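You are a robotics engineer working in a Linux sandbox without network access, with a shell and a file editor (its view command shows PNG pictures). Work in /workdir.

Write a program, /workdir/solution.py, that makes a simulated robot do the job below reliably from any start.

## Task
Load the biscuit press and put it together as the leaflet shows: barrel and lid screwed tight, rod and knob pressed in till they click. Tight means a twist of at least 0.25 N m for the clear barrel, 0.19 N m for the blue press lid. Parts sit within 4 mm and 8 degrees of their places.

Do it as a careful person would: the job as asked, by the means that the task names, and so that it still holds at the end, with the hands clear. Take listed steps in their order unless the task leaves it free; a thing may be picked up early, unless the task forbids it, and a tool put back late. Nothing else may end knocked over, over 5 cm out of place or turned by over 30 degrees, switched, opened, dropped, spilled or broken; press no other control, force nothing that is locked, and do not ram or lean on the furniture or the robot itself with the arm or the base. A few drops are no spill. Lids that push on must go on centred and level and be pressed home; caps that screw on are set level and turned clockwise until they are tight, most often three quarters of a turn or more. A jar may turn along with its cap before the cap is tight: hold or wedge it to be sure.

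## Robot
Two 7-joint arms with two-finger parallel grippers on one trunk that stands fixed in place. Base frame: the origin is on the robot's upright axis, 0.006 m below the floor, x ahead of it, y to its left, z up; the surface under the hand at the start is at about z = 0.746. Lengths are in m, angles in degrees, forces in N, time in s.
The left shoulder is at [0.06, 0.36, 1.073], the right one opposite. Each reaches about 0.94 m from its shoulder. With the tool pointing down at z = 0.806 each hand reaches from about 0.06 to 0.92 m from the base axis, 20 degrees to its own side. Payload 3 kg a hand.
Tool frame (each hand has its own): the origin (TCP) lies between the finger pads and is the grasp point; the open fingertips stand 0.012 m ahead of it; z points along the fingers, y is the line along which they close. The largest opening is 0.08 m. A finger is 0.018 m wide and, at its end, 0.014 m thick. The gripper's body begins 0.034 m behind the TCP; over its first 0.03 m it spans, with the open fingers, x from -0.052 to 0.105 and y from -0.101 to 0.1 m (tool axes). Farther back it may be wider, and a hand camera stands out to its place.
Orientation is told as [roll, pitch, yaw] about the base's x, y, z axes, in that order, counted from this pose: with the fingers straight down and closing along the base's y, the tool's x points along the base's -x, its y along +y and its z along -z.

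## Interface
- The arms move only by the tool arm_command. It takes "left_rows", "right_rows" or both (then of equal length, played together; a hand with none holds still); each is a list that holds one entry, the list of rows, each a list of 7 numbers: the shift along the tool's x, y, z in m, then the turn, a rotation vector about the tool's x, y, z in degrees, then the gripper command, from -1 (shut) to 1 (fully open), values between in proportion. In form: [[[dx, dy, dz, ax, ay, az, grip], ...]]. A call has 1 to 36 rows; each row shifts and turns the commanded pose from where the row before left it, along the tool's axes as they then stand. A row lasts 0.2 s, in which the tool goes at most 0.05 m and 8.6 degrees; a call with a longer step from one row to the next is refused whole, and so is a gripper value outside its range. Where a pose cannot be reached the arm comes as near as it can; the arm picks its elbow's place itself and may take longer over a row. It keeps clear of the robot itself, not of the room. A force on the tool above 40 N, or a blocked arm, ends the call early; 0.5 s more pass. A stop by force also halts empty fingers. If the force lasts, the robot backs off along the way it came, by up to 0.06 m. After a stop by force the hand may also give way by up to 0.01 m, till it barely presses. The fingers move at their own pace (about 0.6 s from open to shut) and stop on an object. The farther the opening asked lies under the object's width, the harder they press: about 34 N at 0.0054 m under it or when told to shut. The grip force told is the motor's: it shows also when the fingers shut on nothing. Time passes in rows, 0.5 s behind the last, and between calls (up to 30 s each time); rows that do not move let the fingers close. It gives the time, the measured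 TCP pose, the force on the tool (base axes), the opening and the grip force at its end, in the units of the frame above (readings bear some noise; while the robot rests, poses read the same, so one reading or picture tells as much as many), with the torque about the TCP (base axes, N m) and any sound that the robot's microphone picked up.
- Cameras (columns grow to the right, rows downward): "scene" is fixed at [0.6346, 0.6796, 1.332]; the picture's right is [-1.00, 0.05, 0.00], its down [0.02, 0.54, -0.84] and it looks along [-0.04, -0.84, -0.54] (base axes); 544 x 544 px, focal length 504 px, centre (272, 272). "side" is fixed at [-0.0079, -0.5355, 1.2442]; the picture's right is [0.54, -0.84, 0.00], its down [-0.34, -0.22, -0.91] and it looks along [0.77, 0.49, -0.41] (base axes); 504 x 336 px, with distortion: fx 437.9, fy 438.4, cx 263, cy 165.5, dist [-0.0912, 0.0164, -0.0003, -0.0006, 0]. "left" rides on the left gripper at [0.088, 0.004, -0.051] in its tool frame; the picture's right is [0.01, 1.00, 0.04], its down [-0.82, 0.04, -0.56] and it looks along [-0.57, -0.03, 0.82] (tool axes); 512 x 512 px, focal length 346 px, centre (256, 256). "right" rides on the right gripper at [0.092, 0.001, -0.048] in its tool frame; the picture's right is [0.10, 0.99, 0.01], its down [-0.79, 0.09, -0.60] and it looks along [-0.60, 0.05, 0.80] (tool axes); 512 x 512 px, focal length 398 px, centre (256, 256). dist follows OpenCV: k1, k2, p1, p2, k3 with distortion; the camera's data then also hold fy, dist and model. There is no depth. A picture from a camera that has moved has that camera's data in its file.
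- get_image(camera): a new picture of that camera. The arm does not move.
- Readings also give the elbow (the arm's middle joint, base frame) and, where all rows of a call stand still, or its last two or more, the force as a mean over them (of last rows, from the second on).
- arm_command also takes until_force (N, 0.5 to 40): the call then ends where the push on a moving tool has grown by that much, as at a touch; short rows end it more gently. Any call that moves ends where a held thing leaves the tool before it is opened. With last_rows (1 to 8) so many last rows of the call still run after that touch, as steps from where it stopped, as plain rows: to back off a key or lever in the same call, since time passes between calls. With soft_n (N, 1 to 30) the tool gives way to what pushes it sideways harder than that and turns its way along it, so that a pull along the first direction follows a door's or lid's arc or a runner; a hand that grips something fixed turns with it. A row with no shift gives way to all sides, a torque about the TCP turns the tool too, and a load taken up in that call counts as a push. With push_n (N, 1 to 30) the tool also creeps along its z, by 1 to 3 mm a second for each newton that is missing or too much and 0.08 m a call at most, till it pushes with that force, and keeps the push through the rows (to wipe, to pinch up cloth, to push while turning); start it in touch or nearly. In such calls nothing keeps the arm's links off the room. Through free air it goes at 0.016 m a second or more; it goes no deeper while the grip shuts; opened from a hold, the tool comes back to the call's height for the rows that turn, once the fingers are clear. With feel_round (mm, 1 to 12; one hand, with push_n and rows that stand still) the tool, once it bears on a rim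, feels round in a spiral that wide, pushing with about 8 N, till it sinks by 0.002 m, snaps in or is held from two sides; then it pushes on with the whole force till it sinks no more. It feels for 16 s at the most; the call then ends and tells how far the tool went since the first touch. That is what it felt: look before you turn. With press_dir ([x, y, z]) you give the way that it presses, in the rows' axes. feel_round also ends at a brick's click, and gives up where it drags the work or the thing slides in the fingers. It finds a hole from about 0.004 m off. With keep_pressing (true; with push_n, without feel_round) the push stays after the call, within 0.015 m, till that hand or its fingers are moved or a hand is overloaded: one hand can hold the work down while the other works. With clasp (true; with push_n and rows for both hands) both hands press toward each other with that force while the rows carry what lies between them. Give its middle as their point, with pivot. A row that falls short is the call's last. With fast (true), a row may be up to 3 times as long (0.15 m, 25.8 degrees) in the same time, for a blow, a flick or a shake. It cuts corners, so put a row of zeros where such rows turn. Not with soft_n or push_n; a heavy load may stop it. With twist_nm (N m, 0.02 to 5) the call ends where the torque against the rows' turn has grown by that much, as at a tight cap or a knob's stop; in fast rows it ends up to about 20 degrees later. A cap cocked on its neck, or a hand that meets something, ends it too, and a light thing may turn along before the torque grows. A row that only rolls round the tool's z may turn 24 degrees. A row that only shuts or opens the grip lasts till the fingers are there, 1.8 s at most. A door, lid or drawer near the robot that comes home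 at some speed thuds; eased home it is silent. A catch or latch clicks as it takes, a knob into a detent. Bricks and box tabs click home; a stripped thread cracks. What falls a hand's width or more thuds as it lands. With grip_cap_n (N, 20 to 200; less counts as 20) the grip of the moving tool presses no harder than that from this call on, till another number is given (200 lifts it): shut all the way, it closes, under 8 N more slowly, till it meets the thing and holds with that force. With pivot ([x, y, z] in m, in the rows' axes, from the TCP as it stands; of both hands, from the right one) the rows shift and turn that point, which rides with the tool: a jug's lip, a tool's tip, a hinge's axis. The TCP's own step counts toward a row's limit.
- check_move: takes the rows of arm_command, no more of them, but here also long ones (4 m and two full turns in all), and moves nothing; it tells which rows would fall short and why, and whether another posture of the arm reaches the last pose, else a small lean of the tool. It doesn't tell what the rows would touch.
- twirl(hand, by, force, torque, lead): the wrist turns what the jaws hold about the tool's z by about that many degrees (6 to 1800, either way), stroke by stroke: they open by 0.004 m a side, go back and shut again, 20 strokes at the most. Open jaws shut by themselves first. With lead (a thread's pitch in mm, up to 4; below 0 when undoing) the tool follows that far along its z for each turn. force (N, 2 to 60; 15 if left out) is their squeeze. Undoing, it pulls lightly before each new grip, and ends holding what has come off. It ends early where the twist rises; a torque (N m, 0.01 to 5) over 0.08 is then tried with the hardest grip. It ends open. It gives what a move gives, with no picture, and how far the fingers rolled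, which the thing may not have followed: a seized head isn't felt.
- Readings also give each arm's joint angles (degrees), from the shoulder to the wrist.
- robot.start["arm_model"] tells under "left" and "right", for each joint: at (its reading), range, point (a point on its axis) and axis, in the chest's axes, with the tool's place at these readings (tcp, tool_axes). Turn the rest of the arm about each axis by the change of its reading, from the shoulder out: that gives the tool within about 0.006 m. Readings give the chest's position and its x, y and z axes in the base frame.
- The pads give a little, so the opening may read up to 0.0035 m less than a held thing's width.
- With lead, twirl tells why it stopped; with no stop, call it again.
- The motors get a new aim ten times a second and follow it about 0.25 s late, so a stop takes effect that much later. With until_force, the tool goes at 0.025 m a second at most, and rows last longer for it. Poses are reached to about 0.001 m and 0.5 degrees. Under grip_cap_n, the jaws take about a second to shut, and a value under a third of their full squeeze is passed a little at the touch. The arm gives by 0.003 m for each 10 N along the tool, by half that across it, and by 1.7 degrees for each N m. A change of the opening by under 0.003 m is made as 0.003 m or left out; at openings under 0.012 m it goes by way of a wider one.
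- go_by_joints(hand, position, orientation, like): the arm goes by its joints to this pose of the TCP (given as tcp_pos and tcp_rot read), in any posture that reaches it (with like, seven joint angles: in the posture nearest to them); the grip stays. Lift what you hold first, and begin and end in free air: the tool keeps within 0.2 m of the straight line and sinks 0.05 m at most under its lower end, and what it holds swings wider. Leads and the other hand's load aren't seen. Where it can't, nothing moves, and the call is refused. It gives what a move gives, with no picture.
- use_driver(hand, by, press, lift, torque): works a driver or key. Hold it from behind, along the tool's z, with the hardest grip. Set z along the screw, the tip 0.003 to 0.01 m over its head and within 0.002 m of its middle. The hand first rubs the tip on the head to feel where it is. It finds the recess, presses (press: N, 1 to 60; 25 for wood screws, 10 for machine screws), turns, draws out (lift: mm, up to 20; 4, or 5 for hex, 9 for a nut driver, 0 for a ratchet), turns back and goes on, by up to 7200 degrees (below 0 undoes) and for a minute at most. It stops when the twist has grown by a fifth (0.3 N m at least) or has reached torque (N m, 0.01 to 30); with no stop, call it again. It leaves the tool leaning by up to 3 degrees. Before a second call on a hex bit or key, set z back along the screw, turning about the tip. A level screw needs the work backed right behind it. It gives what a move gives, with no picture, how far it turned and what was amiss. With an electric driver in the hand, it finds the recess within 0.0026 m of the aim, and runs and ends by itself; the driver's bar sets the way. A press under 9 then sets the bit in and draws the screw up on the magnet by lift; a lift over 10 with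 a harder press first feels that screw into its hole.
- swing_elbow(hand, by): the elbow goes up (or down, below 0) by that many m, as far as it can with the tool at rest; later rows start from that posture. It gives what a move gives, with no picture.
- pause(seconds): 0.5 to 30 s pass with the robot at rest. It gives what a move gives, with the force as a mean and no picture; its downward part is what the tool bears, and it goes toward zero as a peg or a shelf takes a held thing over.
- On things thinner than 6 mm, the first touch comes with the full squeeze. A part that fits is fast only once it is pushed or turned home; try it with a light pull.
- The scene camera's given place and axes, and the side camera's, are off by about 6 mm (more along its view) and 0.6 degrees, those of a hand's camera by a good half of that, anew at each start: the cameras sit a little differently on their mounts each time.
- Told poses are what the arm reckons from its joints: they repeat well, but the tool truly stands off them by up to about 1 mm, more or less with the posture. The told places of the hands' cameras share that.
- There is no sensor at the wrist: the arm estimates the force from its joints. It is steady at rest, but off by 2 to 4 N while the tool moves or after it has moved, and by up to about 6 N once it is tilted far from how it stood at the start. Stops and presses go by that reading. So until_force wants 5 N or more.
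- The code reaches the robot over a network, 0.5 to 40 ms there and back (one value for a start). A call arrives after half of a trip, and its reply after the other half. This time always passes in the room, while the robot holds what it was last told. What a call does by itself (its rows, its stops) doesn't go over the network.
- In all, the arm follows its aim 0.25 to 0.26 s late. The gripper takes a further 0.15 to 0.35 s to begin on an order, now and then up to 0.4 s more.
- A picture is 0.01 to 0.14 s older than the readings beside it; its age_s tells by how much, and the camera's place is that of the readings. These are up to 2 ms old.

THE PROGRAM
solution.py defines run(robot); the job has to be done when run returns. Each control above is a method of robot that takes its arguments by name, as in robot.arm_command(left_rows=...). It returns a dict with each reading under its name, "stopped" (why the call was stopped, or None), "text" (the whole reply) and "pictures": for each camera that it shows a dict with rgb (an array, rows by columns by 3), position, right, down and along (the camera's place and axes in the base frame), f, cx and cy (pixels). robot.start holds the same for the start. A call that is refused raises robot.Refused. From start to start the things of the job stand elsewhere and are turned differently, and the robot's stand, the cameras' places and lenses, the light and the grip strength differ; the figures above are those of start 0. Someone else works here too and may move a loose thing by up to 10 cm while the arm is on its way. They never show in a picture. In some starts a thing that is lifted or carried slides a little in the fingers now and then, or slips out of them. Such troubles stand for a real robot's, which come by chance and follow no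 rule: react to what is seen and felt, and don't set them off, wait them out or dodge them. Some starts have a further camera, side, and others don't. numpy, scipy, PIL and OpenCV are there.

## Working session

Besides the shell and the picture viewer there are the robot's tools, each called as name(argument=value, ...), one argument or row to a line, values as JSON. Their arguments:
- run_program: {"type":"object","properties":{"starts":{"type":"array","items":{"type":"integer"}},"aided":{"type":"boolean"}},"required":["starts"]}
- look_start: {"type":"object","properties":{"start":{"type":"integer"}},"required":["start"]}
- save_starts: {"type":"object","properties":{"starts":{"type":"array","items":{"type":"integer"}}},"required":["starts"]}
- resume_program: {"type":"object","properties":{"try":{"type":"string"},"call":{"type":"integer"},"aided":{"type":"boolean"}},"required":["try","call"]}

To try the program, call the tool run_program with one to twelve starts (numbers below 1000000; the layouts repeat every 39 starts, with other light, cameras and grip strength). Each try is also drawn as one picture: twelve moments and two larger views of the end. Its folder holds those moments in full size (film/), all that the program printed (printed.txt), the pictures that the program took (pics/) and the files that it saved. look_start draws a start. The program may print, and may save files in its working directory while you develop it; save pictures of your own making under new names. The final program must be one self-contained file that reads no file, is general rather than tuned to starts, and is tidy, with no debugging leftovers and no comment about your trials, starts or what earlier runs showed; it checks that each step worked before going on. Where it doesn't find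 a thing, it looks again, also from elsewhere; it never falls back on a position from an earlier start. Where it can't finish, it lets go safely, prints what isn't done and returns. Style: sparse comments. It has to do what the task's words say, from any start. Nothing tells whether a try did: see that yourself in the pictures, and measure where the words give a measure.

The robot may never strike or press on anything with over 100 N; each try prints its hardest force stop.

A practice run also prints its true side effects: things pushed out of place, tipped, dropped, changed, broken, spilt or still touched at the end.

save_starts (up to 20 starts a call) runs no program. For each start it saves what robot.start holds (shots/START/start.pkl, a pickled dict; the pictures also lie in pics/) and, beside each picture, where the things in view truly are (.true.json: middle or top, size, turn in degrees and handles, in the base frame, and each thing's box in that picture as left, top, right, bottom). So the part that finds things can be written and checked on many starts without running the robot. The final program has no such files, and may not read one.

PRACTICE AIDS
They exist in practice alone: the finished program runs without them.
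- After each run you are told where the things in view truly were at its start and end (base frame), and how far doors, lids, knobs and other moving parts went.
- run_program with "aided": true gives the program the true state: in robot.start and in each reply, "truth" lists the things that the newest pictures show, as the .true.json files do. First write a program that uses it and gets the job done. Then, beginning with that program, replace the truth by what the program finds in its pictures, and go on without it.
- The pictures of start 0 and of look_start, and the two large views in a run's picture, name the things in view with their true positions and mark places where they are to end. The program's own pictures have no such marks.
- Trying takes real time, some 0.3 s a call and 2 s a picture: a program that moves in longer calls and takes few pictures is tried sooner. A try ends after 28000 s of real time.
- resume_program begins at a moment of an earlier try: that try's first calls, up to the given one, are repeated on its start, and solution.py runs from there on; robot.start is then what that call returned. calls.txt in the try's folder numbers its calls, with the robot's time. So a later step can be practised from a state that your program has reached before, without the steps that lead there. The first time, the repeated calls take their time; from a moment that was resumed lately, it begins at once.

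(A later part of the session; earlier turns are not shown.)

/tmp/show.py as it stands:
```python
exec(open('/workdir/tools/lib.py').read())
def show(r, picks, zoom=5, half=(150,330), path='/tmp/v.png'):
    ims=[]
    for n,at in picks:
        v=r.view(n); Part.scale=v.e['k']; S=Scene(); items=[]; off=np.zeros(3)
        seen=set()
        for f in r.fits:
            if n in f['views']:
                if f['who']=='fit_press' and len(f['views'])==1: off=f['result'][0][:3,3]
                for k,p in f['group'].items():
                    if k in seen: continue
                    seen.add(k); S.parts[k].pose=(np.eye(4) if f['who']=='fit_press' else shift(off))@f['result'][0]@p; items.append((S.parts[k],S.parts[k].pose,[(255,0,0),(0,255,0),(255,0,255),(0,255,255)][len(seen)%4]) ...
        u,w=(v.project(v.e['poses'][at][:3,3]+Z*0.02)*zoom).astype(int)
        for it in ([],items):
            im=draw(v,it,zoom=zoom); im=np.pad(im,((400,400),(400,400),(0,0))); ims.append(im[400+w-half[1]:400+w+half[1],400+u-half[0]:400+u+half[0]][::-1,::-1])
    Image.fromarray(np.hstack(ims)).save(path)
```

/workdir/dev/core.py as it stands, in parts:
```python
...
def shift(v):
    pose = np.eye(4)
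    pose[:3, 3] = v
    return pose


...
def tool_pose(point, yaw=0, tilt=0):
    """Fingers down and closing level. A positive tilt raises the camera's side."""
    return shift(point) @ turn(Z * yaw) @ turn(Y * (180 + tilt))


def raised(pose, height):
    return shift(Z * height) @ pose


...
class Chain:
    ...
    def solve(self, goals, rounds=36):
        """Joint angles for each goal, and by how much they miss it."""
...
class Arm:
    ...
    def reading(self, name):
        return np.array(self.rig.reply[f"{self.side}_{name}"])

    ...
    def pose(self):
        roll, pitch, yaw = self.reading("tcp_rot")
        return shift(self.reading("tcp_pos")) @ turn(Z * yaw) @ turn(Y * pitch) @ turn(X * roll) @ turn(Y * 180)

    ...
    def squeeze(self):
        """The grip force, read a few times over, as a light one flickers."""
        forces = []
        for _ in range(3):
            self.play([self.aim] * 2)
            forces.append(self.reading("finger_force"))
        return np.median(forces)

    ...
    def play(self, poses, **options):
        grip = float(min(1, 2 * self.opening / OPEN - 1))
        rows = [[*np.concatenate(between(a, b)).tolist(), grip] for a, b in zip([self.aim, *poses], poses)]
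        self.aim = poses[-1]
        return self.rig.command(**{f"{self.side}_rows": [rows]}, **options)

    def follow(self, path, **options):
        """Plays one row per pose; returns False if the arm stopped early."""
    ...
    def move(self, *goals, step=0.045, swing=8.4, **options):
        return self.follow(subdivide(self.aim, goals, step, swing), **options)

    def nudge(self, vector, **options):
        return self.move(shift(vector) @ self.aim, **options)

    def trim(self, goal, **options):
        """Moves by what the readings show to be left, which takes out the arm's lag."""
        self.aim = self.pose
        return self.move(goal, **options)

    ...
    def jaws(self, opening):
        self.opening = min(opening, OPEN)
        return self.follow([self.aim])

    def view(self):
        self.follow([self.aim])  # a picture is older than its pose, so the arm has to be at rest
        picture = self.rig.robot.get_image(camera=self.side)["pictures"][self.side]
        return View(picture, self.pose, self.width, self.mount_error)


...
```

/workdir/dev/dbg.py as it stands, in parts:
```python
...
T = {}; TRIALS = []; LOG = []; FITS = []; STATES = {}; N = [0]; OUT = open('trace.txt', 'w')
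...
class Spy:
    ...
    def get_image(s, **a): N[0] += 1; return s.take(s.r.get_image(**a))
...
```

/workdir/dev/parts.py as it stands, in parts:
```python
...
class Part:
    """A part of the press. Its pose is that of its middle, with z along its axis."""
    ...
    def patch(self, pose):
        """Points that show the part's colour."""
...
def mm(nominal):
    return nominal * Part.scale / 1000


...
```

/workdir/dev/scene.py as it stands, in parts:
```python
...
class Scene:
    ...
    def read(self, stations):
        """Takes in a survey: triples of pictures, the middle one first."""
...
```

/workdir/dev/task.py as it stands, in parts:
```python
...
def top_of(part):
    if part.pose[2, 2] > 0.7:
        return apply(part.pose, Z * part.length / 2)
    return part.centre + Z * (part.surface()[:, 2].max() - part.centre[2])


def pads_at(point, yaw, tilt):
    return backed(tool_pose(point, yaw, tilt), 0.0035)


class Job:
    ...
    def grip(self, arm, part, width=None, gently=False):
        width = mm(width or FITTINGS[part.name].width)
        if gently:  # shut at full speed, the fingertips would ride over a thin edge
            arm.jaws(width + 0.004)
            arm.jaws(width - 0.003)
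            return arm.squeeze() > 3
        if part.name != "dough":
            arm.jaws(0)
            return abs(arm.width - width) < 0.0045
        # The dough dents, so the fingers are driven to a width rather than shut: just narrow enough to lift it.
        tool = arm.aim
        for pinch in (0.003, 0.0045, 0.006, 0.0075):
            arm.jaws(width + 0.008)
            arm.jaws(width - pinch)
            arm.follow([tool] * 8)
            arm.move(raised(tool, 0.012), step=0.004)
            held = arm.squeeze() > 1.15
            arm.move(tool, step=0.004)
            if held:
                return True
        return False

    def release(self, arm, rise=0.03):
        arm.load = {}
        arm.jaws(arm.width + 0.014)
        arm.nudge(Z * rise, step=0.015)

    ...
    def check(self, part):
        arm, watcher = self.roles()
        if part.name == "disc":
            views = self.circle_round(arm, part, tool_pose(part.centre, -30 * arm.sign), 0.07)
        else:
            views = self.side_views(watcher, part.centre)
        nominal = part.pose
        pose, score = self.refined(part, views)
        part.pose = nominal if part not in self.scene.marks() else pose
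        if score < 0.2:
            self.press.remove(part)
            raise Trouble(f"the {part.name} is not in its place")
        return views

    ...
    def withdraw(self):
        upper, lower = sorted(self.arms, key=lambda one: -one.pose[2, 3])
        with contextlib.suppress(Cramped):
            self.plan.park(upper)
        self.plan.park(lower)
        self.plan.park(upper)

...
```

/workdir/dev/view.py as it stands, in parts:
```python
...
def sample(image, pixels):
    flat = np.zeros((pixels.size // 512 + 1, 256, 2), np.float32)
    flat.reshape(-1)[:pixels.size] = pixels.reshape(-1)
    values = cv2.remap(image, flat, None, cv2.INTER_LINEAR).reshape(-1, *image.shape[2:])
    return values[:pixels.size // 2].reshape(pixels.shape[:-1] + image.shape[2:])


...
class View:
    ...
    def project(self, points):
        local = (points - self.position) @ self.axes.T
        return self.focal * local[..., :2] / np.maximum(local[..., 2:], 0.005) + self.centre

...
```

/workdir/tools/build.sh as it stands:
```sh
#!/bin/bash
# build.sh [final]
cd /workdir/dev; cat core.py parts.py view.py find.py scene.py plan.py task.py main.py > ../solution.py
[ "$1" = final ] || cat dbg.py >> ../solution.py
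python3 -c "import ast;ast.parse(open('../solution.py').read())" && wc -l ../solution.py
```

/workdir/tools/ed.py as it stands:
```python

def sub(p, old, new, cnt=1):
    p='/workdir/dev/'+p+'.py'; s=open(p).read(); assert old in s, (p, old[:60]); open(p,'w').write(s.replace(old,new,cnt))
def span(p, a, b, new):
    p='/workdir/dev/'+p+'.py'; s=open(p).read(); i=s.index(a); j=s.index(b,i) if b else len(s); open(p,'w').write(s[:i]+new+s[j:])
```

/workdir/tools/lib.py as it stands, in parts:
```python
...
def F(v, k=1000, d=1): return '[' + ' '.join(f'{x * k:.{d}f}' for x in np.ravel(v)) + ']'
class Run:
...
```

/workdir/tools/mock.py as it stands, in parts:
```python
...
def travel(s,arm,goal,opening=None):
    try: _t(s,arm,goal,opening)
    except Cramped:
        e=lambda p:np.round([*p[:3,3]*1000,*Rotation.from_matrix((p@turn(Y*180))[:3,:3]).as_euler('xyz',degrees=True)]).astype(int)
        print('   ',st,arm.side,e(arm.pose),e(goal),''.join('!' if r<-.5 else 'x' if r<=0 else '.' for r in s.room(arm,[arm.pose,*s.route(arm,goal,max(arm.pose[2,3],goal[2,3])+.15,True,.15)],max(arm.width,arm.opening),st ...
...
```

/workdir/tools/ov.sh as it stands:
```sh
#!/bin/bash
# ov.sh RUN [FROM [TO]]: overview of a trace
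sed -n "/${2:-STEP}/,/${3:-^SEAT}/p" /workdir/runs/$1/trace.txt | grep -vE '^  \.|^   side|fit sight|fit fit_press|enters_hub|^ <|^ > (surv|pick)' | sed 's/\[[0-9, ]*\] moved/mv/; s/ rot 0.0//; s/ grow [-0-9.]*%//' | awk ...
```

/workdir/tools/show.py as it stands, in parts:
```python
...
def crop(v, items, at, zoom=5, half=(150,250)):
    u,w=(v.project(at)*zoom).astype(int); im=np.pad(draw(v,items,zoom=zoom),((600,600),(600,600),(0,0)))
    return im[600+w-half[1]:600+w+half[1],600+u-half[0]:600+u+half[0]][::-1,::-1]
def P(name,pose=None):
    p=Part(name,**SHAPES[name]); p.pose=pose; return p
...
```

resume_program(
  try="063_start189",
  call=559,
  aided=true,
)

```text
start 189: the program ran to its end; ended at 1214 s after 209 calls; force stops 0; side effects: none; picture: runs/064_start189/film.png
truly, at the start (base frame, m): press foot middle [0.503, -0.223, 0.746], turned -132.0 degrees; star disc middle [0.762, 0.067, 0.767], turned 118.0 degrees; chilled dough log middle [0.622, 0.049, 0.775], turned 145.0 degrees; white piston middle [0.598, -0.374, 0.747], turned -99.0 degrees; red dosing collar middle [0.489, -0.051, 0.742], turned 102.0 degrees; black cross handle middle [0.778, -0.252, 0.741], turned 87.0 degrees; clear barrel middle [0.68, -0.22, 0.758], turned 31.0 degrees; piston rod middle [0.756, -0.014, 0.786], turned -61.0 degrees; blue press lid middle [0.742, -0.129, 0.746], turned -161.0 degrees; blue end knob middle [0.551, -0.087, 0.742], turned -73.0 degrees; red lollipop middle [0.814, 0.179, 0.771], turned -107.0 degrees; biscuit fence middle [0.764, 0.215, 0.757], turned -107.0 degrees; parts holder middle [0.759, 0.029, 0.749], turned -93.0 degrees; biscuit chimney middle [0.678, 0.318, 0.751], turned -52.0 degrees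; biscuit tree middle [0.835, 0.246, 0.772], turned -107.0 degrees; biscuit rack middle [0.806, 0.253, 0.741], turned -107.0 degrees
truly, at the end (base frame, m): press foot middle [0.457, 0.03, 0.746], turned -178.0 degrees; star disc middle [0.457, 0.03, 0.747], turned -43.0 degrees; chilled dough log middle [0.623, 0.052, 0.775], turned 146.0 degrees; white piston middle [0.598, -0.374, 0.747], turned -99.0 degrees; red dosing collar middle [0.489, -0.051, 0.742], turned 102.0 degrees; black cross handle middle [0.778, -0.252, 0.741], turned 87.0 degrees; clear barrel middle [0.457, 0.03, 0.802], turned 0.0 degrees; piston rod middle [0.756, -0.014, 0.786], turned -61.0 degrees; blue press lid middle [0.742, -0.129, 0.746], turned -146.0 degrees; blue end knob middle [0.551, -0.087, 0.742], turned -73.0 degrees; biscuit chimney middle [0.678, 0.318, 0.751], turned -52.0 degrees
pinch 4.5 4.4/3.1 4.6/2.8 4.6/3.3 4.4/3.2 F 3.2 3.2 slide -2 [0.042, 0.042, 0.086]
pinch 5.5 4.7/2.8 4.6/3.6 4.6/3.0 4.6/3.5 F 3.3 3.1 slide -2 [0.042, 0.042, 0.086]
pinch 4.5 3.9/2.5 3.9/2.2 3.9/2.9 3.9/2.4 F 3.0 2.8 slide -1 [0.042, 0.042, 0.086]
pinch 5.5 5.5/3.3 5.5/3.8 5.5/4.0 5.5/4.4 F 3.6 3.2 slide -1 [0.042, 0.042, 0.086]
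pinch 3 2.9/2.4 3.0/2.0 3.0/1.8 3.0/2.6 F 1.6 1.6 slide 0 [0.042, 0.042, 0.086]
pinch 6.5 5.8/4.3 5.7/4.4 5.7/4.5 5.7/4.1 F 4.6 4.4 slide -0 [0.042, 0.042, 0.086]
pinch 4.5 4.0/2.9 4.0/2.4 4.0/2.5 4.0/2.9 F 1.7 2.6 slide -1 [0.042, 0.042, 0.086]
pinch 5.5 5.5/4.4 5.5/3.9 5.5/3.7 5.5/4.5 F 3.9 3.4 slide -1 [0.042, 0.042, 0.086]
pinch 3 3.4/1.8 3.4/2.3 3.6/2.3 3.4/1.8 F 2.3 1.9 slide -1 [0.042, 0.042, 0.086]
pinch 6.5 5.4/3.8 5.4/3.7 5.4/4.5 5.4/4.0 F 3.9 4.3 slide -1 [0.042, 0.042, 0.086]
pinch 4.5 3.9/2.1 3.9/2.4 3.9/2.1 3.9/2.3 F 1.9 2.7 slide -3 [0.042, 0.042, 0.086]
pinch 5.5 4.8/3.5 4.8/3.5 4.8/3.0 4.8/3.5 F 3.5 3.4 slide 0 [0.042, 0.042, 0.086]
```

```bash
cd /workdir && cat > exp.py <<'E'
def go(s):
    part = s.parts['dough']; arm = s.arms[0]; s.withdraw()
    def truth():
        s.rig.robot.get_image(camera='scene'); return np.array(T['dough']['centre'])
    width = mm(38.5)
    for i, (test, pinch) in enumerate([(1, 3), (0, 3), (1, 5), (1, 3), (0, 3), (1, 5), (0, 5), (1, 3), (0, 3)]):
        c = truth()
        if T['dough'].get('tilt', 0) > 20: print('fell'); return
        part.pose = shift(c); yaw = -15
        tool = pads_at(top_of(part) - Z * mm(26), yaw, 0); log = []
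        def note(tag):
            d = truth()[2] - c[2] - (arm.pose[2, 3] - tool[2, 3]); log.append('%s %.0f %.1f/%.1f' % (tag, 1e3 * d, 1e3 * (width - arm.width), arm.reading('finger_force'))); return d
        s.plan.travel(arm, raised(tool, 0.06), width + 0.016); arm.trim(tool, step=0.01)
        arm.jaws(width + 0.008); arm.jaws(width - pinch / 1000); arm.follow([tool] * 8)
        if test:
            arm.move(raised(tool, 0.012), step=0.004); arm.squeeze(); arm.move(tool, step=0.004)
        arm.load = {part: np.linalg.solve(tool, part.pose)}
        try:
            arm.nudge(Z * 0.03, step=0.01); note('up')
            far = tool_pose([0.577, 0.042, 0.826], -75)
            s.plan.travel(arm, far); note('t1')
            s.plan.travel(arm, raised(far, 0.12)); note('t2')
            s.plan.travel(arm, raised(tool, 0.03))
        except Slipped: print('slipped')
        arm.load = {}
        d = note('back')
        print('test', test, 'pinch', pinch, '|', ' | '.join(log))
        arm.trim(raised(tool, -d), step=0.005); arm.jaws(width + 0.016); arm.nudge(Z * 0.06)
go(s)
E
```

```text
(no output)
```

resume_program(
  try="063_start189",
  call=559,
  aided=true,
)

```text
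start 189: the program ran to its end; ended at 1009 s after 190 calls; force stops 0; side effects: none; picture: runs/065_start189/film.png
truly, at the start (base frame, m): press foot middle [0.503, -0.223, 0.746], turned -132.0 degrees; star disc middle [0.762, 0.067, 0.767], turned 118.0 degrees; chilled dough log middle [0.622, 0.049, 0.775], turned 145.0 degrees; white piston middle [0.598, -0.374, 0.747], turned -99.0 degrees; red dosing collar middle [0.489, -0.051, 0.742], turned 102.0 degrees; black cross handle middle [0.778, -0.252, 0.741], turned 87.0 degrees; clear barrel middle [0.68, -0.22, 0.758], turned 31.0 degrees; piston rod middle [0.756, -0.014, 0.786], turned -61.0 degrees; blue press lid middle [0.742, -0.129, 0.746], turned -161.0 degrees; blue end knob middle [0.551, -0.087, 0.742], turned -73.0 degrees; red lollipop middle [0.814, 0.179, 0.771], turned -107.0 degrees; biscuit fence middle [0.764, 0.215, 0.757], turned -107.0 degrees; parts holder middle [0.759, 0.029, 0.749], turned -93.0 degrees; biscuit chimney middle [0.678, 0.318, 0.751], turned -52.0 degrees; biscuit tree middle [0.835, 0.246, 0.772], turned -107.0 degrees; biscuit rack middle [0.806, 0.253, 0.741], turned -107.0 degrees
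truly, at the end (base frame, m): press foot middle [0.457, 0.03, 0.746], turned -178.0 degrees; star disc middle [0.457, 0.03, 0.747], turned -43.0 degrees; chilled dough log middle [0.62, 0.054, 0.775], turned 154.0 degrees; white piston middle [0.598, -0.374, 0.747], turned -99.0 degrees; red dosing collar middle [0.489, -0.051, 0.742], turned 102.0 degrees; black cross handle middle [0.778, -0.252, 0.741], turned 87.0 degrees; clear barrel middle [0.457, 0.03, 0.802], turned 0.0 degrees; piston rod middle [0.756, -0.014, 0.786], turned -61.0 degrees; blue press lid middle [0.742, -0.129, 0.746], turned -146.0 degrees; blue end knob middle [0.551, -0.087, 0.742], turned -73.0 degrees; biscuit chimney middle [0.678, 0.318, 0.751], turned -52.0 degrees
test 1 pinch 3 | up -16 2.6/1.5 | t1 -19 2.2/3.1 | t2 -20 2.0/2.8 | back -23 2.5/2.1
test 0 pinch 3 | up -6 3.2/1.5 | t1 -18 2.6/3.1 | t2 -19 2.5/4.1 | back -22 2.5/3.5
test 1 pinch 5 | up -1 4.8/2.4 | t1 -2 4.8/2.7 | t2 -9 4.8/3.0 | back -11 4.8/2.5
test 1 pinch 3 | up -3 3.9/1.9 | t1 -9 3.9/1.7 | t2 -17 3.4/3.4 | back -19 3.4/3.3
test 0 pinch 3 | up -7 2.7/1.9 | t1 -18 2.5/3.1 | t2 -20 2.7/3.3 | back -21 2.6/3.8
test 1 pinch 5 | up -1 4.6/2.2 | t1 -8 4.6/2.2 | t2 -14 4.6/2.7 | back -16 4.6/2.4
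test 0 pinch 5 | up -1 4.8/2.5 | t1 -3 4.8/1.9 | t2 -7 4.8/2.7 | back -10 4.8/2.8
test 1 pinch 3 | up -6 3.7/1.7 | t1 -14 3.7/1.8 | t2 -18 3.3/3.0 | back -19 3.2/3.9
test 0 pinch 3 | up -5 3.3/2.8 | t1 -18 3.2/3.0 | t2 -18 3.0/3.5 | back -20 3.2/2.7
```

```bash
cd /workdir && cat > exp.py <<'E'
def go(s):
    part = s.parts['dough']; arm = s.arms[0]; s.withdraw()
    def truth():
        s.rig.robot.get_image(camera='scene'); return np.array(T['dough']['centre'])
    width = mm(38.5)
    for i, (how, pinch, yaw) in enumerate([('A', 4.5, -15), ('B', 4.5, -15), ('A', 3, -15), ('B', 3, -15), ('A', 4.5, -45), ('B', 4.5, -45), ('C', 4.5, -45), ('B', 6, -75), ('C', 6, -75), ('C', 3, -75), ('B', 6, -75), ('B', 6, -60), ('B', 6, -30), ('B', 6, 0)]):
        c = truth()
        if T['dough'].get('tilt', 0) > 20: print('fell'); return
        part.pose = shift(c)
        tool = pads_at(top_of(part) - Z * mm(26), yaw, 0); log = []
        def note(tag):
            d = truth()[2] - c[2] - (arm.pose[2, 3] - tool[2, 3]); log.append('%s %.0f %.1f/%.1f' % (tag, 1e3 * d, 1e3 * (width - arm.width), arm.reading('finger_force'))); return d
        s.plan.travel(arm, raised(tool, 0.06), width + 0.016); arm.trim(tool, step=0.01)
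        arm.jaws(width + 0.008)
        if how == 'A':
            arm.opening = width - pinch / 1000
            for _ in range(4): arm.play([tool])
        else: arm.jaws(width - pinch / 1000); arm.follow([tool] * 8)
        if how == 'C':
            arm.move(raised(tool, 0.012), step=0.004); arm.squeeze(); arm.move(tool, step=0.004)
        arm.load = {part: np.linalg.solve(tool, part.pose)}
        try:
            note('rel %d' % (T['dough'].get('turn', T['dough'].get('yaw', 0)) - yaw))
            arm.nudge(Z * 0.03, step=0.01); note('up')
            far = tool_pose([0.577, 0.042, 0.826], yaw - 60)
            s.plan.travel(arm, far); note('t1')
            s.plan.travel(arm, raised(far, 0.12)); note('t2')
            s.plan.travel(arm, raised(tool, 0.03))
        except Slipped: print('slipped')
        arm.load = {}
        d = note('back')
        print(how, pinch, '|', ' | '.join(log))
        arm.trim(raised(tool, -d), step=0.005); arm.jaws(width + 0.016); arm.nudge(Z * 0.06)
    print(T['dough'])
go(s)
E
```

```text
(no output)
```

resume_program(
  try="063_start189",
  call=559,
  aided=true,
)

```text
start 189: the program ran to its end; ended at 842 s after 46 calls; force stops 0; side effects: none; picture: runs/066_start189/film.png
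truly, at the start (base frame, m): press foot middle [0.503, -0.223, 0.746], turned -132.0 degrees; star disc middle [0.762, 0.067, 0.767], turned 118.0 degrees; chilled dough log middle [0.622, 0.049, 0.775], turned 145.0 degrees; white piston middle [0.598, -0.374, 0.747], turned -99.0 degrees; red dosing collar middle [0.489, -0.051, 0.742], turned 102.0 degrees; black cross handle middle [0.778, -0.252, 0.741], turned 87.0 degrees; clear barrel middle [0.68, -0.22, 0.758], turned 31.0 degrees; piston rod middle [0.756, -0.014, 0.786], turned -61.0 degrees; blue press lid middle [0.742, -0.129, 0.746], turned -161.0 degrees; blue end knob middle [0.551, -0.087, 0.742], turned -73.0 degrees; red lollipop middle [0.814, 0.179, 0.771], turned -107.0 degrees; biscuit fence middle [0.764, 0.215, 0.757], turned -107.0 degrees; parts holder middle [0.759, 0.029, 0.749], turned -93.0 degrees; biscuit chimney middle [0.678, 0.318, 0.751], turned -52.0 degrees; biscuit tree middle [0.835, 0.246, 0.772], turned -107.0 degrees; biscuit rack middle [0.806, 0.253, 0.741], turned -107.0 degrees
truly, at the end (base frame, m): press foot middle [0.457, 0.03, 0.746], turned -178.0 degrees; star disc middle [0.457, 0.03, 0.747], turned -43.0 degrees; chilled dough log middle [0.607, -0.018, 0.753], turned 178.0 degrees; white piston middle [0.598, -0.374, 0.747], turned -99.0 degrees; red dosing collar middle [0.489, -0.051, 0.742], turned 102.0 degrees; black cross handle middle [0.778, -0.252, 0.741], turned 87.0 degrees; clear barrel middle [0.457, 0.03, 0.802], turned 0.0 degrees; piston rod middle [0.756, -0.014, 0.786], turned -61.0 degrees; blue press lid middle [0.742, -0.129, 0.746], turned -146.0 degrees; blue end knob middle [0.551, -0.087, 0.742], turned -73.0 degrees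; biscuit chimney middle [0.678, 0.318, 0.751], turned -52.0 degrees
A 4.5 | rel 161 -1 4.6/3.0 | up -2 4.6/3.0 | t1 -2 4.6/3.4 | t2 -2 4.6/3.5 | back -2 4.6/2.1
slipped
B 4.5 | rel 161 -1 3.9/2.6 | up -1 3.9/2.5 | t1 -1 3.9/2.1 | t2 -1 3.9/1.8 | back -64 4.6/0.0
fell
```

```bash
cd /workdir && sed -n 3,16p runs/065_start189/trace.txt | cut -c1-165 | sed 's/Tz.* w /w /'; grep "STEP.*dough" runs/063_start182/trace.txt; sed -i 's/far = tool_pose(\[0.577, 0.042, 0.826\], yaw - 60)/far = tool_pose(tool[:3, 3] + [-0.06, -0.08, 0.035], yaw - 60)/' exp.py; echo "063_start182 $(grep 'STEP.*dough' runs/063_start182/trace.txt | awk '{print $2}') exec" > resume.txt; cat resume.txt
```

```text
  . 563 go/travel l 18 798 [623.4 49.7 852.1] [0 0 -15] F [-0 -1 -1] w 57.1 0.1  [5 36 26 105 -22 44 28]
  . 564 go/trim l 6 800 [621.3 48.6 793.1] [-0 -0 -15] F [-0 0 -0] w 57.1 0.0  
  . 565 go/jaws l 1 801 [621.3 49.1 793.2] [-0 -0 -15] F [-0 -0 -0] w 49.1 0.1  
  . 566 go/jaws l 1 802 [621.2 49.0 793.3] [-0 -0 -15] F [-0 -1 0] w 38.5 1.5  
  . 567 <module>/go l 8 804 [621.2 49.1 793.3] [-0 -0 -15] F [-0 -1 0] w 38.5 1.5  
  . 568 <module>/go l 3 805 [621.3 49.2 805.7] [-0 -0 -15] F [-1 -0 -2] w 38.6 2.5  
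  . 569 go/squeeze l 2 806 [621.3 49.2 805.2] [-0 -0 -15] F [-1 -0 -2] w 38.4 1.6  
  . 570 go/squeeze l 2 807 [621.4 49.2 805.3] [-0 -0 -15] F [-1 -0 -2] w 38.4 1.1  
  . 571 go/squeeze l 2 808 [621.4 49.2 805.3] [-0 -0 -15] F [-1 -0 -2] w 38.4 1.2  
  . 572 <module>/go l 3 809 [622.1 48.0 795.9] [-0 -0 -15] F [0 -0 2] w 38.8 2.1  
  . 573 go/nudge l 3 811 [621.6 49.3 823.7] [-0 -0 -15] F [-0 -1 -2] w 38.5 1.5  
  . 575 go/travel l 14 814 [577.0 41.3 826.0] [0 0 -75] F [0 -0 -1] w 38.9 3.1  [-3 38 36 113 -34 40 -21]
  . 577 go/travel l 7 816 [576.9 42.8 945.3] [-0 -0 -75] F [-0 -0 -2] w 39.1 2.8  [-12 26 47 113 -24 51 -28]
  . 579 go/travel l 12 819 [622.2 48.2 822.7] [0 0 -15] F [-1 -1 -2] w 38.6 2.1  [5 40 25 105 -25 41 30]
STEP 464 load the dough
063_start182 464 exec
```

resume_program(
  try="063_start182",
  call=464,
  aided=true,
)

```text
start 182: the program ran to its end; ended at 957 s after 207 calls; force stops 0; side effects: none; picture: runs/067_start182/film.png
truly, at the start (base frame, m): press foot middle [0.681, 0.048, 0.746], turned 25.0 degrees; star disc middle [0.571, 0.071, 0.764], turned -129.0 degrees; chilled dough log middle [0.557, 0.29, 0.771], turned -86.0 degrees; white piston middle [0.535, -0.177, 0.747], turned -54.0 degrees; red dosing collar middle [0.772, -0.028, 0.743], turned -59.0 degrees; black cross handle middle [0.721, -0.096, 0.742], turned 162.0 degrees; clear barrel middle [0.813, 0.095, 0.757], turned 22.0 degrees; piston rod middle [0.541, 0.01, 0.781], turned -3.0 degrees; blue press lid middle [0.654, -0.304, 0.746], turned -55.0 degrees; blue end knob middle [0.691, 0.204, 0.743], turned 36.0 degrees; parts holder middle [0.559, 0.043, 0.749], turned -118.0 degrees; biscuit chimney middle [0.654, 0.398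, 0.753], turned -49.0 degrees; biscuit fence middle [0.771, 0.281, 0.759], turned -88.0 degrees; biscuit fence middle [0.768, 0.38, 0.759], turned -88.0 degrees; red lollipop middle [0.831, 0.262, 0.774], turned -88.0 degrees; biscuit rack middle [0.799, 0.331, 0.743], turned -88.0 degrees
truly, at the end (base frame, m): press foot middle [0.416, -0.033, 0.746], turned -48.0 degrees; star disc middle [0.416, -0.033, 0.747], turned 50.0 degrees; chilled dough log middle [0.516, 0.255, 0.75], turned -45.0 degrees; white piston middle [0.535, -0.177, 0.747], turned -54.0 degrees; red dosing collar middle [0.772, -0.028, 0.743], turned -59.0 degrees; black cross handle middle [0.721, -0.096, 0.742], turned 162.0 degrees; clear barrel middle [0.416, -0.032, 0.795], turned 68.0 degrees; piston rod middle [0.541, 0.01, 0.781], turned -3.0 degrees; blue press lid middle [0.44, 0.209, 0.746], turned -101.0 degrees; blue end knob middle [0.691, 0.204, 0.743], turned 36.0 degrees; biscuit chimney middle [0.654, 0.398, 0.753], turned -49.0 degrees
A 4.5 | rel -71 2 4.1/3.2 | up 1 4.1/2.9 | t1 -0 4.1/2.6 | t2 -0 4.1/2.5 | back -0 4.1/3.3
B 4.5 | rel -72 0 4.1/3.2 | up -1 4.1/3.5 | t1 -0 4.1/3.1 | t2 -0 4.1/2.7 | back -1 4.1/3.1
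A 3 | rel -73 1 2.4/1.5 | up 1 2.7/1.3 | t1 0 2.7/1.8 | t2 -11 2.7/1.4 | back -15 2.1/3.4
B 3 | rel -79 2 2.7/1.6 | up -2 2.9/1.6 | t1 -4 2.9/1.5 | t2 -14 2.1/3.4 | back -15 2.1/3.6
A 4.5 | rel -51 1 4.4/0.4 | up -16 4.4/1.0 | t1 -16 3.5/4.0 | t2 -16 3.5/3.2 | back -17 3.5/3.4
B 4.5 | rel -56 1 5.8/1.6 | up -3 5.8/1.8 | t1 -12 5.8/1.7 | t2 -14 5.3/3.4 | back -16 5.3/3.2
C 4.5 | rel -56 1 4.4/1.0 | up -14 4.7/1.3 | t1 -15 4.1/3.0 | t2 -14 4.1/2.8 | back -14 4.1/2.9
B 6 | rel -27 2 5.3/1.8 | up 1 5.6/1.7 | t1 -1 5.6/1.6 | t2 -9 5.6/1.0 | back -15 5.0/3.1
C 6 | rel -35 1 5.0/2.3 | up -8 5.3/2.0 | t1 -15 5.0/4.1 | t2 -15 5.0/2.9 | back -17 5.0/3.3
C 3 | rel -35 0 2.9/0.1 | up -29 2.9/0.1 | t1 -56 2.9/0.1 | t2 -176 2.9/0.0 | back -51 2.9/0.1
fell
```

```bash
cd /workdir && cat > /tmp/e.py <<'E'
exec(open('/workdir/tools/ed.py').read())
span('task','''        # The dough dents, so''','''    def release(''','''        # The dough dents, so the fingers are driven to a width rather than shut: just narrow enough to keep it from sliding.
        tool, pinch, force = arm.aim, 0.0048, 0
        while force < 2.25 and pinch < 0.0115:
            arm.jaws(width + 0.008)
            arm.jaws(width - pinch)
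            arm.follow([tool] * 8)
            arm.move(raised(tool, 0.008), step=0.004)
            force = arm.squeeze()
            arm.move(tool, step=0.004)
            pinch += (3.3 - force) / 750
        return force > 1.15

''')
sub('task','''        if score < 0.2:
            self.press.remove(part)''','''        if score < 0.29:
            self.press.remove(part)''')
E
python3 /tmp/e.py; cat > exp.py <<'E'
def go(s):
    part = s.parts['dough']; arm = s.arms[0]; s.withdraw()
    def truth():
        s.rig.robot.get_image(camera='scene'); return np.array(T['dough']['centre'])
    width = mm(38.5)
    for i in range(14):
        c = truth(); yaw = -15 * (i % 6)
        if T['dough'].get('tilt', 0) > 20: print('fell'); return
        part.pose = shift(c)
        tool = pads_at(top_of(part) - Z * mm(26), yaw, 0); log = []
        def note(tag):
            d = truth()[2] - c[2] - (arm.pose[2, 3] - tool[2, 3]); log.append('%s %.0f %.1f/%.1f' % (tag, 1e3 * d, 1e3 * (width - arm.width), arm.reading('finger_force'))); return d
        s.plan.travel(arm, raised(tool, 0.06), width + 0.016); arm.trim(tool, step=0.01)
        n = N[0]; ok = s.grip(arm, part); n = N[0] - n
        arm.load = {part: np.linalg.solve(tool, part.pose)}
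        try:
            arm.nudge(Z * 0.03, step=0.01); note('up')
            far = tool_pose(tool[:3, 3] + [-0.06, -0.08, 0.035], yaw - 60)
            s.plan.travel(arm, far)
            s.plan.travel(arm, raised(far, 0.12)); note('t2')
            s.plan.travel(arm, raised(tool, 0.03))
        except Slipped: print('slipped')
        arm.load = {}
        d = note('back')
        print(ok, n, '|', ' | '.join(log), T['dough']['size'])
        arm.trim(raised(tool, -d), step=0.005); arm.jaws(width + 0.016); arm.nudge(Z * 0.06)
go(s)
E
bash tools/build.sh
```

```text
2099 ../solution.py
```

resume_program(
  try="063_start182",
  call=464,
  aided=true,
)

```text
start 182: the program ran to its end; ended at 1099 s after 299 calls; force stops 0; side effects: none; picture: runs/068_start182/film.png
truly, at the start (base frame, m): press foot middle [0.681, 0.048, 0.746], turned 25.0 degrees; star disc middle [0.571, 0.071, 0.764], turned -129.0 degrees; chilled dough log middle [0.557, 0.29, 0.771], turned -86.0 degrees; white piston middle [0.535, -0.177, 0.747], turned -54.0 degrees; red dosing collar middle [0.772, -0.028, 0.743], turned -59.0 degrees; black cross handle middle [0.721, -0.096, 0.742], turned 162.0 degrees; clear barrel middle [0.813, 0.095, 0.757], turned 22.0 degrees; piston rod middle [0.541, 0.01, 0.781], turned -3.0 degrees; blue press lid middle [0.654, -0.304, 0.746], turned -55.0 degrees; blue end knob middle [0.691, 0.204, 0.743], turned 36.0 degrees; parts holder middle [0.559, 0.043, 0.749], turned -118.0 degrees; biscuit chimney middle [0.654, 0.398, 0.753], turned -49.0 degrees; biscuit fence middle [0.771, 0.281, 0.759], turned -88.0 degrees; biscuit fence middle [0.768, 0.38, 0.759], turned -88.0 degrees; red lollipop middle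 [0.831, 0.262, 0.774], turned -88.0 degrees; biscuit rack middle [0.799, 0.331, 0.743], turned -88.0 degrees
truly, at the end (base frame, m): press foot middle [0.416, -0.033, 0.746], turned -48.0 degrees; star disc middle [0.416, -0.033, 0.747], turned 50.0 degrees; chilled dough log middle [0.559, 0.292, 0.771], turned -83.0 degrees; white piston middle [0.535, -0.177, 0.747], turned -54.0 degrees; red dosing collar middle [0.772, -0.028, 0.743], turned -59.0 degrees; black cross handle middle [0.721, -0.096, 0.742], turned 162.0 degrees; clear barrel middle [0.416, -0.032, 0.795], turned 68.0 degrees; piston rod middle [0.541, 0.01, 0.781], turned -3.0 degrees; blue press lid middle [0.44, 0.209, 0.746], turned -101.0 degrees; blue end knob middle [0.691, 0.204, 0.743], turned 36.0 degrees; biscuit chimney middle [0.654, 0.398, 0.753], turned -49.0 degrees
True 8 | up -0 4.1/2.5 | t2 -0 4.1/2.7 | back -1 4.1/2.7 [0.036, 0.036, 0.075]
True 8 | up 0 4.1/2.9 | t2 -0 4.1/2.7 | back 0 4.1/3.1 [0.036, 0.036, 0.075]
True 8 | up -0 4.1/2.0 | t2 -5 4.1/2.4 | back -9 4.1/2.6 [0.036, 0.036, 0.075]
True 8 | up -1 4.1/2.7 | t2 -1 4.1/2.9 | back -2 4.1/3.0 [0.036, 0.036, 0.075]
True 8 | up -1 4.1/2.4 | t2 -1 4.1/2.7 | back -1 4.1/2.5 [0.036, 0.036, 0.075]
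True 8 | up 0 4.4/2.4 | t2 -2 4.4/2.2 | back -3 4.4/2.5 [0.036, 0.036, 0.075]
True 8 | up 0 4.4/3.2 | t2 0 4.4/3.4 | back -0 4.4/2.3 [0.036, 0.036, 0.075]
True 8 | up -3 4.1/3.4 | t2 -4 4.1/3.3 | back -3 4.1/3.1 [0.036, 0.036, 0.075]
True 8 | up -0 4.4/2.2 | t2 -2 4.4/2.2 | back -2 4.4/2.5 [0.036, 0.036, 0.075]
True 8 | up -0 4.4/3.0 | t2 0 4.4/2.7 | back 0 4.4/3.0 [0.036, 0.036, 0.075]
True 8 | up 0 4.1/3.2 | t2 0 4.1/2.9 | back 1 4.1/2.9 [0.036, 0.036, 0.075]
True 8 | up 1 4.4/2.5 | t2 -3 4.4/3.0 | back -4 4.4/2.7 [0.036, 0.036, 0.075]
True 8 | up 1 4.1/3.5 | t2 1 4.1/2.9 | back -3 4.4/2.8 [0.036, 0.036, 0.075]
True 8 | up -2 4.1/3.2 | t2 -2 4.1/2.9 | back -2 4.1/3.1 [0.036, 0.036, 0.075]
```

```bash
cd /workdir && sed -i 's/arm.aim, 0.0048, 0/arm.aim, 0.0053, 0/; s/pinch < 0.0115/pinch < 0.012/' dev/task.py; W=150 bash tools/ov.sh 063_start180 "STEP .* screw in the barrel" "STEP .* load the dough" | head -40;  W=150 bash tools/ov.sh 063_start189 | grep -B2 -A4 "FAILED.*not where"
```

```text
STEP 217 screw in the barrel
 > try_lid 217
  fit locate barrel mv [0.4 -0.1 0.2] rot 0.1 err [-0.1 1.2 0.0] tilt 90 score 0.56 0.58
 > set_down 228 left 
  fit locate lid mv [-0.5 0.4 -0.7] err [-0.6 -0.3 -0.3] tilt 0 score 0.34 0.35
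  fit locate lid mv [-0.5 0.5 0.0] err [-0.6 -0.2 0.4] tilt 0 score 0.78 0.81
 > set_down 251 left
FAILED 255 screw in the barrel Slipped('the lid slipped out of the fingers') ['fit_barrel', 'try_lid', 'take', 'set_down', 'go', 'travel', 'follow', '
   presence foot 0.69/1 barrel 0.53/1 dough 0.75/1 piston 0.72/2 rod 0.35/3 lid 0.00/323 collar 0.70/1 handle 0.63/1 knob 0.65/1
   spot lid [790 510 748] z1.0 0 score 0.39 rival 0.11 err [0 -2 0] tilt 180
   press err [0.4 -0.6 0.9] score 0.68
STEP 371 screw in the barrel
 > try_lid 371
  fit locate barrel mv [0.1 -0.1 -0.1] err [0.3 -0.3 0.5] tilt 180 score 0.64 0.65
 > set_down 381 left 
  fit locate lid mv [0.0 0.3 0.4] err [-0.2 -0.0 0.7](old) tilt 180 score 0.57 0.58
  fit locate lid mv [-0.1 0.7 -0.1] err [-0.2 0.4 0.1](old) tilt 180 score 0.75 0.79
 > set_down 406 left
  fit locate lid mv [-3.6 -17.7 -0.6] rot 1.4 err [-354.2 -265.0 16.4](old) tilt 180 score 0.05 0.00
FAILED 417 screw in the barrel Trouble('the lid is not where it was seen') ['fit_barrel', 'try_lid', 'take', 'pick', 'locate']
   presence foot 0.68/1 barrel 0.51/1 dough 0.75/1 piston 0.73/2 rod 0.33/3 lid 0.04/429 collar 0.67/1 handle 0.63/1 knob 0.63/1
   spot lid [410 235 748] z1.0 0 score 0.64 rival 0.15 err [-380 -277 0] tilt 180
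   press err [0.4 -0.6 0.9] score 0.67
STEP 528 screw in the barrel
 > try_lid 528
  fit locate barrel mv [0.0 -0.1 0.0] err [-0.4 0.5 0.6](old) tilt 180 score 0.64 0.64
 > set_down 538 left 
  fit locate lid mv [1.4 0.5 0.3] err [-378.1 -275.2 0.5](old) tilt 180 score 0.65 0.56
  fit locate lid mv [1.2 0.3 -0.1] err [-378.3 -275.4 0.1](old) tilt 180 score 0.80 0.81
 > set_down 562 left
  fit locate lid mv [-17.4 -1.7 -0.4] rot 1.7 err [16.2 33.6 16.6](old) tilt 180 score 0.01 0.01
FAILED 573 screw in the barrel Trouble('the lid is not where it was seen') ['fit_barrel', 'try_lid', 'take', 'pick', 'locate']
   presence foot 0.74/1 barrel 0.55/1 dough 0.76/1 piston 0.72/2 rod 0.39/3 lid 0.00/52 collar 0.70/1 handle 0.66/1 knob 0.68/1
   spot lid [405 303 748] z1.0 0 score 0.64 rival 0.17 err [-2 2 0] tilt 180
   press err [0.4 -0.6 0.9] score 0.69
STEP 682 screw in the barrel
 > try_lid 682
  fit locate barrel mv [0.1 0.0 0.0] err [0.4 0.5 0.6](old) tilt 180 score 0.64 0.64
 > set_down 692 left 
  fit locate lid mv [1.2 -0.1 0.3] err [0.1 -0.4 0.5](old) tilt 180 score 0.66 0.58
 > set_down 320 right
  fit locate barrel mv [-13.5 13.2 0.9] err [3.5 -12.0 0.2] tilt 0 score 0.19 0.07
FAILED 334 screw in the barrel Trouble('the barrel is not where it was seen') ['fit_barrel', 'add', 'insert', 'take', 'pick', 'locate']
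   presence foot 0.73/1 barrel 0.03/30 dough 0.70/6 piston 0.71/6 rod 0.33/7 lid 0.80/1 collar 0.64/7 handle 0.59/7 knob 0.65/8
   spot barrel [478 -295 785] z1.0 0 score 0.40 rival 0.15 err [-1 -0 -1] tilt 0
   press err [1.9 -0.0 -0.7] score 0.71
STEP 443 screw in the barrel
--
 > set_down 1236 right
  fit locate handle mv [-0.1 -1.2 -0.0] rot -0.0 err [0.2 0.4 -0.7] tilt 0 score 0.27 0.27
FAILED 1249 slip on the handle Trouble('the handle is not where it was seen') ['add', 'insert', 'take', 'pick', 'locate']
   presence foot 0.64/1 handle 0.27/2 knob 0.65/8
   spot handle [495 -250 740] z1.0 0 score 0.31 rival 0.21 err [0 0 -1] tilt 0
   press err [0.9 0.4 -0.8] score 0.55
STEP 1359 slip on the handle
```

```bash
cd /workdir && grep -E "^  \. (40[1-9]|41[0-1]) " runs/063_start180/trace.txt | cut -c1-170 | sed 's/Tz.* w /w /'; echo; grep -E "^  \. (31[6-9]|32[0-6]) " runs/063_start189/trace.txt | cut -c1-170 | sed 's/Tz.* w /w /'; cat tools/crops.py; python3 tools/crops.py 063_start189 handle
```

```text
  . 403 go/travel l 2 494 [789.7 512.1 785.4] [0 0 15] F [-1 -0 0] w 76.0 0.0  [-3 58 -13 72 14 51 -4]
  . 404 reach/trim l 6 496 [789.9 511.9 756.4] [0 0 15] F [-1 0 2] w 76.0 0.1  
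  . 405 grip/jaws l 1 498 [789.9 511.8 756.5] [0 0 15] F [-2 1 2] w 59.0 40.7  
  . 406 pick/nudge l 3 499 [789.7 512.1 786.6] [0 0 15] F [-1 2 -1] w 59.0 40.4  
  . 407 go/travel l 30 508 [445.6 270.0 872.4] [6 -90 -141] F [-1 0 1] w 59.0 41.1  [-33 44 26 114 30 103 -152]
  . 408 lower/trim l 16 512 [445.4 270.6 842.8] [-23 -90 -112] F [-0 1 2] w 59.0 41.2 !! {'stopped': 'stopped in row 16 (left hand):'} 
  . 409 release/jaws l 1 513 [445.4 270.6 842.8] [-23 -90 -112] F [-0 1 2] w 73.1 0.1  
  . 410 release/nudge l 3 514 [444.8 269.7 882.4] [-18 -90 -117] F [0 0 1] w 73.1 0.0  
  . 411 park/travel l 24 520 [418.7 425.7 1096.7] [0 21 0] F [-0 0 -0] w 73.1 0.0  [-28 -21 18 133 2 87 -13]

  . 317 go/travel r 1 443 [476.7 -289.9 810.7] [-0 45 120] F [-1 2 0] w 65.8 0.0  [-3 18 24 146 -86 51 -24]
  . 318 reach/trim r 11 446 [476.2 -288.9 760.3] [0 45 121] F [-2 2 2] w 65.8 0.0  
  . 319 grip/jaws r 1 447 [476.3 -289.0 760.0] [0 45 121] F [-1 2 2] w 50.8 37.1  
  . 320 pick/nudge r 3 449 [475.9 -288.9 790.1] [0 45 121] F [-1 2 -1] w 44.0 35.1  
  . 321 go/travel r 23 455 [497.2 -321.8 852.3] [-1 -45 121] F [0 0 -0] w 44.0 35.6  [-48 26 41 131 22 60 -143]
  . 322 lower/trim r 16 459 [497.0 -321.4 822.0] [0 -45 120] F [-0 0 1] w 43.8 35.5 !! {'stopped': 'stopped in row 16 (right hand)'} 
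  . 323 lower/nudge r 3 460 [497.3 -321.8 821.8] [0 -45 120] F [-2 -0 12] w 43.5 34.2  
  . 324 lower/nudge r 1 461 [497.2 -321.8 821.9] [0 -45 120] F [-1 0 1] w 43.5 33.9  
  . 325 release/jaws r 1 462 [497.2 -321.8 821.9] [0 -45 120] F [-0 0 1] w 57.5 0.0  
  . 326 release/nudge r 3 463 [496.9 -321.8 861.8] [0 -45 120] F [1 -1 -2] w 57.5 0.0  
exec(open('/workdir/tools/show.py').read())
def truepose(t,name):
    return shift(t['centre'])@turn(Z*t['yaw'])@(turn(Y*90) if name=='barrel' and 45<t['tilt']<135 else np.eye(4))
n,name=sys.argv[1:3]; first=int(sys.argv[3]) if len(sys.argv)>3 else 0
r=Run(n); first=next(i for i,e in enumerate(r.log) if e['n']>=first); T=r.log[first+35]['T']; Part.scale=r.log[-1]['k']; p=P(name,truepose(T[name],name)); ims=[]
for s in r.stations(first):
    v=s[0]
    if v.sees(p.centre):
        sc=match(p,p.pose,v,square(3,0.0015))[0].max(); im=crop(v,[],p.centre,zoom=2,half=(110,110)).copy(); cv2.putText(im,'%.2f'%sc,(3,18),0,0.6,(255,0,0),2); ims.append(im)
        print(F(np.median(sample(v.hues,v.project(p.patch(p.pose))),0),1,2),end=' ')
Image.fromarray(np.hstack(ims[:7])).save('/tmp/m.png')
[0.01 0.03 -0.62] [0.01 0.03 -0.27] [0.02 0.04 -0.76] [0.01 0.01 -0.87] [0.01 0.03 -0.49] [0.01 0.03 -0.18] 
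```

```bash
cd /workdir && grep -E "^  \. (55[9]|56[0-5]) " runs/063_start180/trace.txt | cut -c1-130 | sed 's/Tz.* w /w /'; W=150 bash tools/ov.sh 063_start189 "STEP .* handle" "STEP .* knob" | grep -v presence; cat > /tmp/c.py <<'E'
exec(open('/workdir/tools/show.py').read())
r=Run('063_start189'); ims=[]
for f in [f for f in r.fits if f['who']=='locate' and 'handle' in f['group']][:2]:
  vs=[r.view(n) for n in f['views']]; Part.scale=vs[0].e['k']
  p=P('handle',f['result'][0]@f['group']['handle'])
  for v in vs: ims.append(crop(v,[(p,p.pose,(255,0,0))],p.centre,zoom=1,half=(150,120))); print(F(np.median(sample(v.hues,v.project(p.patch(p.pose))),0),1,2))
Image.fromarray(np.hstack(ims)).save('/tmp/o.png')
E
python3 /tmp/c.py
```

```text
  . 559 go/travel l 1 669 [414.7 236.6 788.6] [-0 42 -0] F [-1 1 3] w 76.0 0.0  [19 26 -4 130 13 65 5]
  . 560 reach/trim l 7 671 [413.8 236.6 756.1] [-0 42 0] F [-1 2 2] w 76.0 0.0  
  . 561 grip/jaws l 1 672 [413.9 236.8 756.1] [0 42 0] F [-0 1 2] w 61.0 40.7  
  . 562 pick/nudge l 3 674 [414.0 236.7 786.1] [0 42 0] F [0 -1 1] w 61.0 40.5  
  . 563 go/travel l 21 679 [444.4 342.4 812.5] [-1 -48 -119] F [-0 1 1] w 60.8 40.2  [-21 22 10 136 35 63 -158]
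  . 564 lower/trim l 16 682 [444.7 343.2 780.0] [0 -48 -121] F [-2 1 1] w 60.8 40.3  
  . 565 release/jaws l 1 683 [444.7 343.2 780.0] [1 -48 -121] F [-1 1 2] w 74.9 0.1  
STEP 1225 slip on the handle
  fit locate handle mv [-0.9 -6.4 -0.4] rot 0.3 err [0.1 0.6 -1.0] tilt 0 score 0.53 0.55
 > set_down 1236 right
  fit locate handle mv [-0.1 -1.2 -0.0] rot -0.0 err [0.2 0.4 -0.7] tilt 0 score 0.27 0.27
FAILED 1249 slip on the handle Trouble('the handle is not where it was seen') ['add', 'insert', 'take', 'pick', 'locate']
   spot handle [495 -250 740] z1.0 0 score 0.31 rival 0.21 err [0 0 -1] tilt 0
   press err [0.9 0.4 -0.8] score 0.55
STEP 1359 slip on the handle
  fit locate handle mv [-0.5 0.9 -0.4] rot 0.2 err [-0.3 0.7 -1.0] tilt 0 score 0.65 0.67
  SIGHT handle shift [0.3 -0.5 0.0] turn [0.0 -0.1 -0.0] relerr [0.3 -0.2 1.2] blind [-0.0 0.4 1.2] tilt 0
 > sink 1388 right  
  fit refined handle mv [0.1 0.3 -0.2] rot -0.9 err [-0.0 0.6 -1.1] tilt 0  score 0.65 0.55
STEP 1403 click on the knob
[0.02 0.03 -0.60]
[-0.02 -0.01 -0.68]
[0.02 0.02 -0.53]
[0.02 -0.05 -0.51]
```

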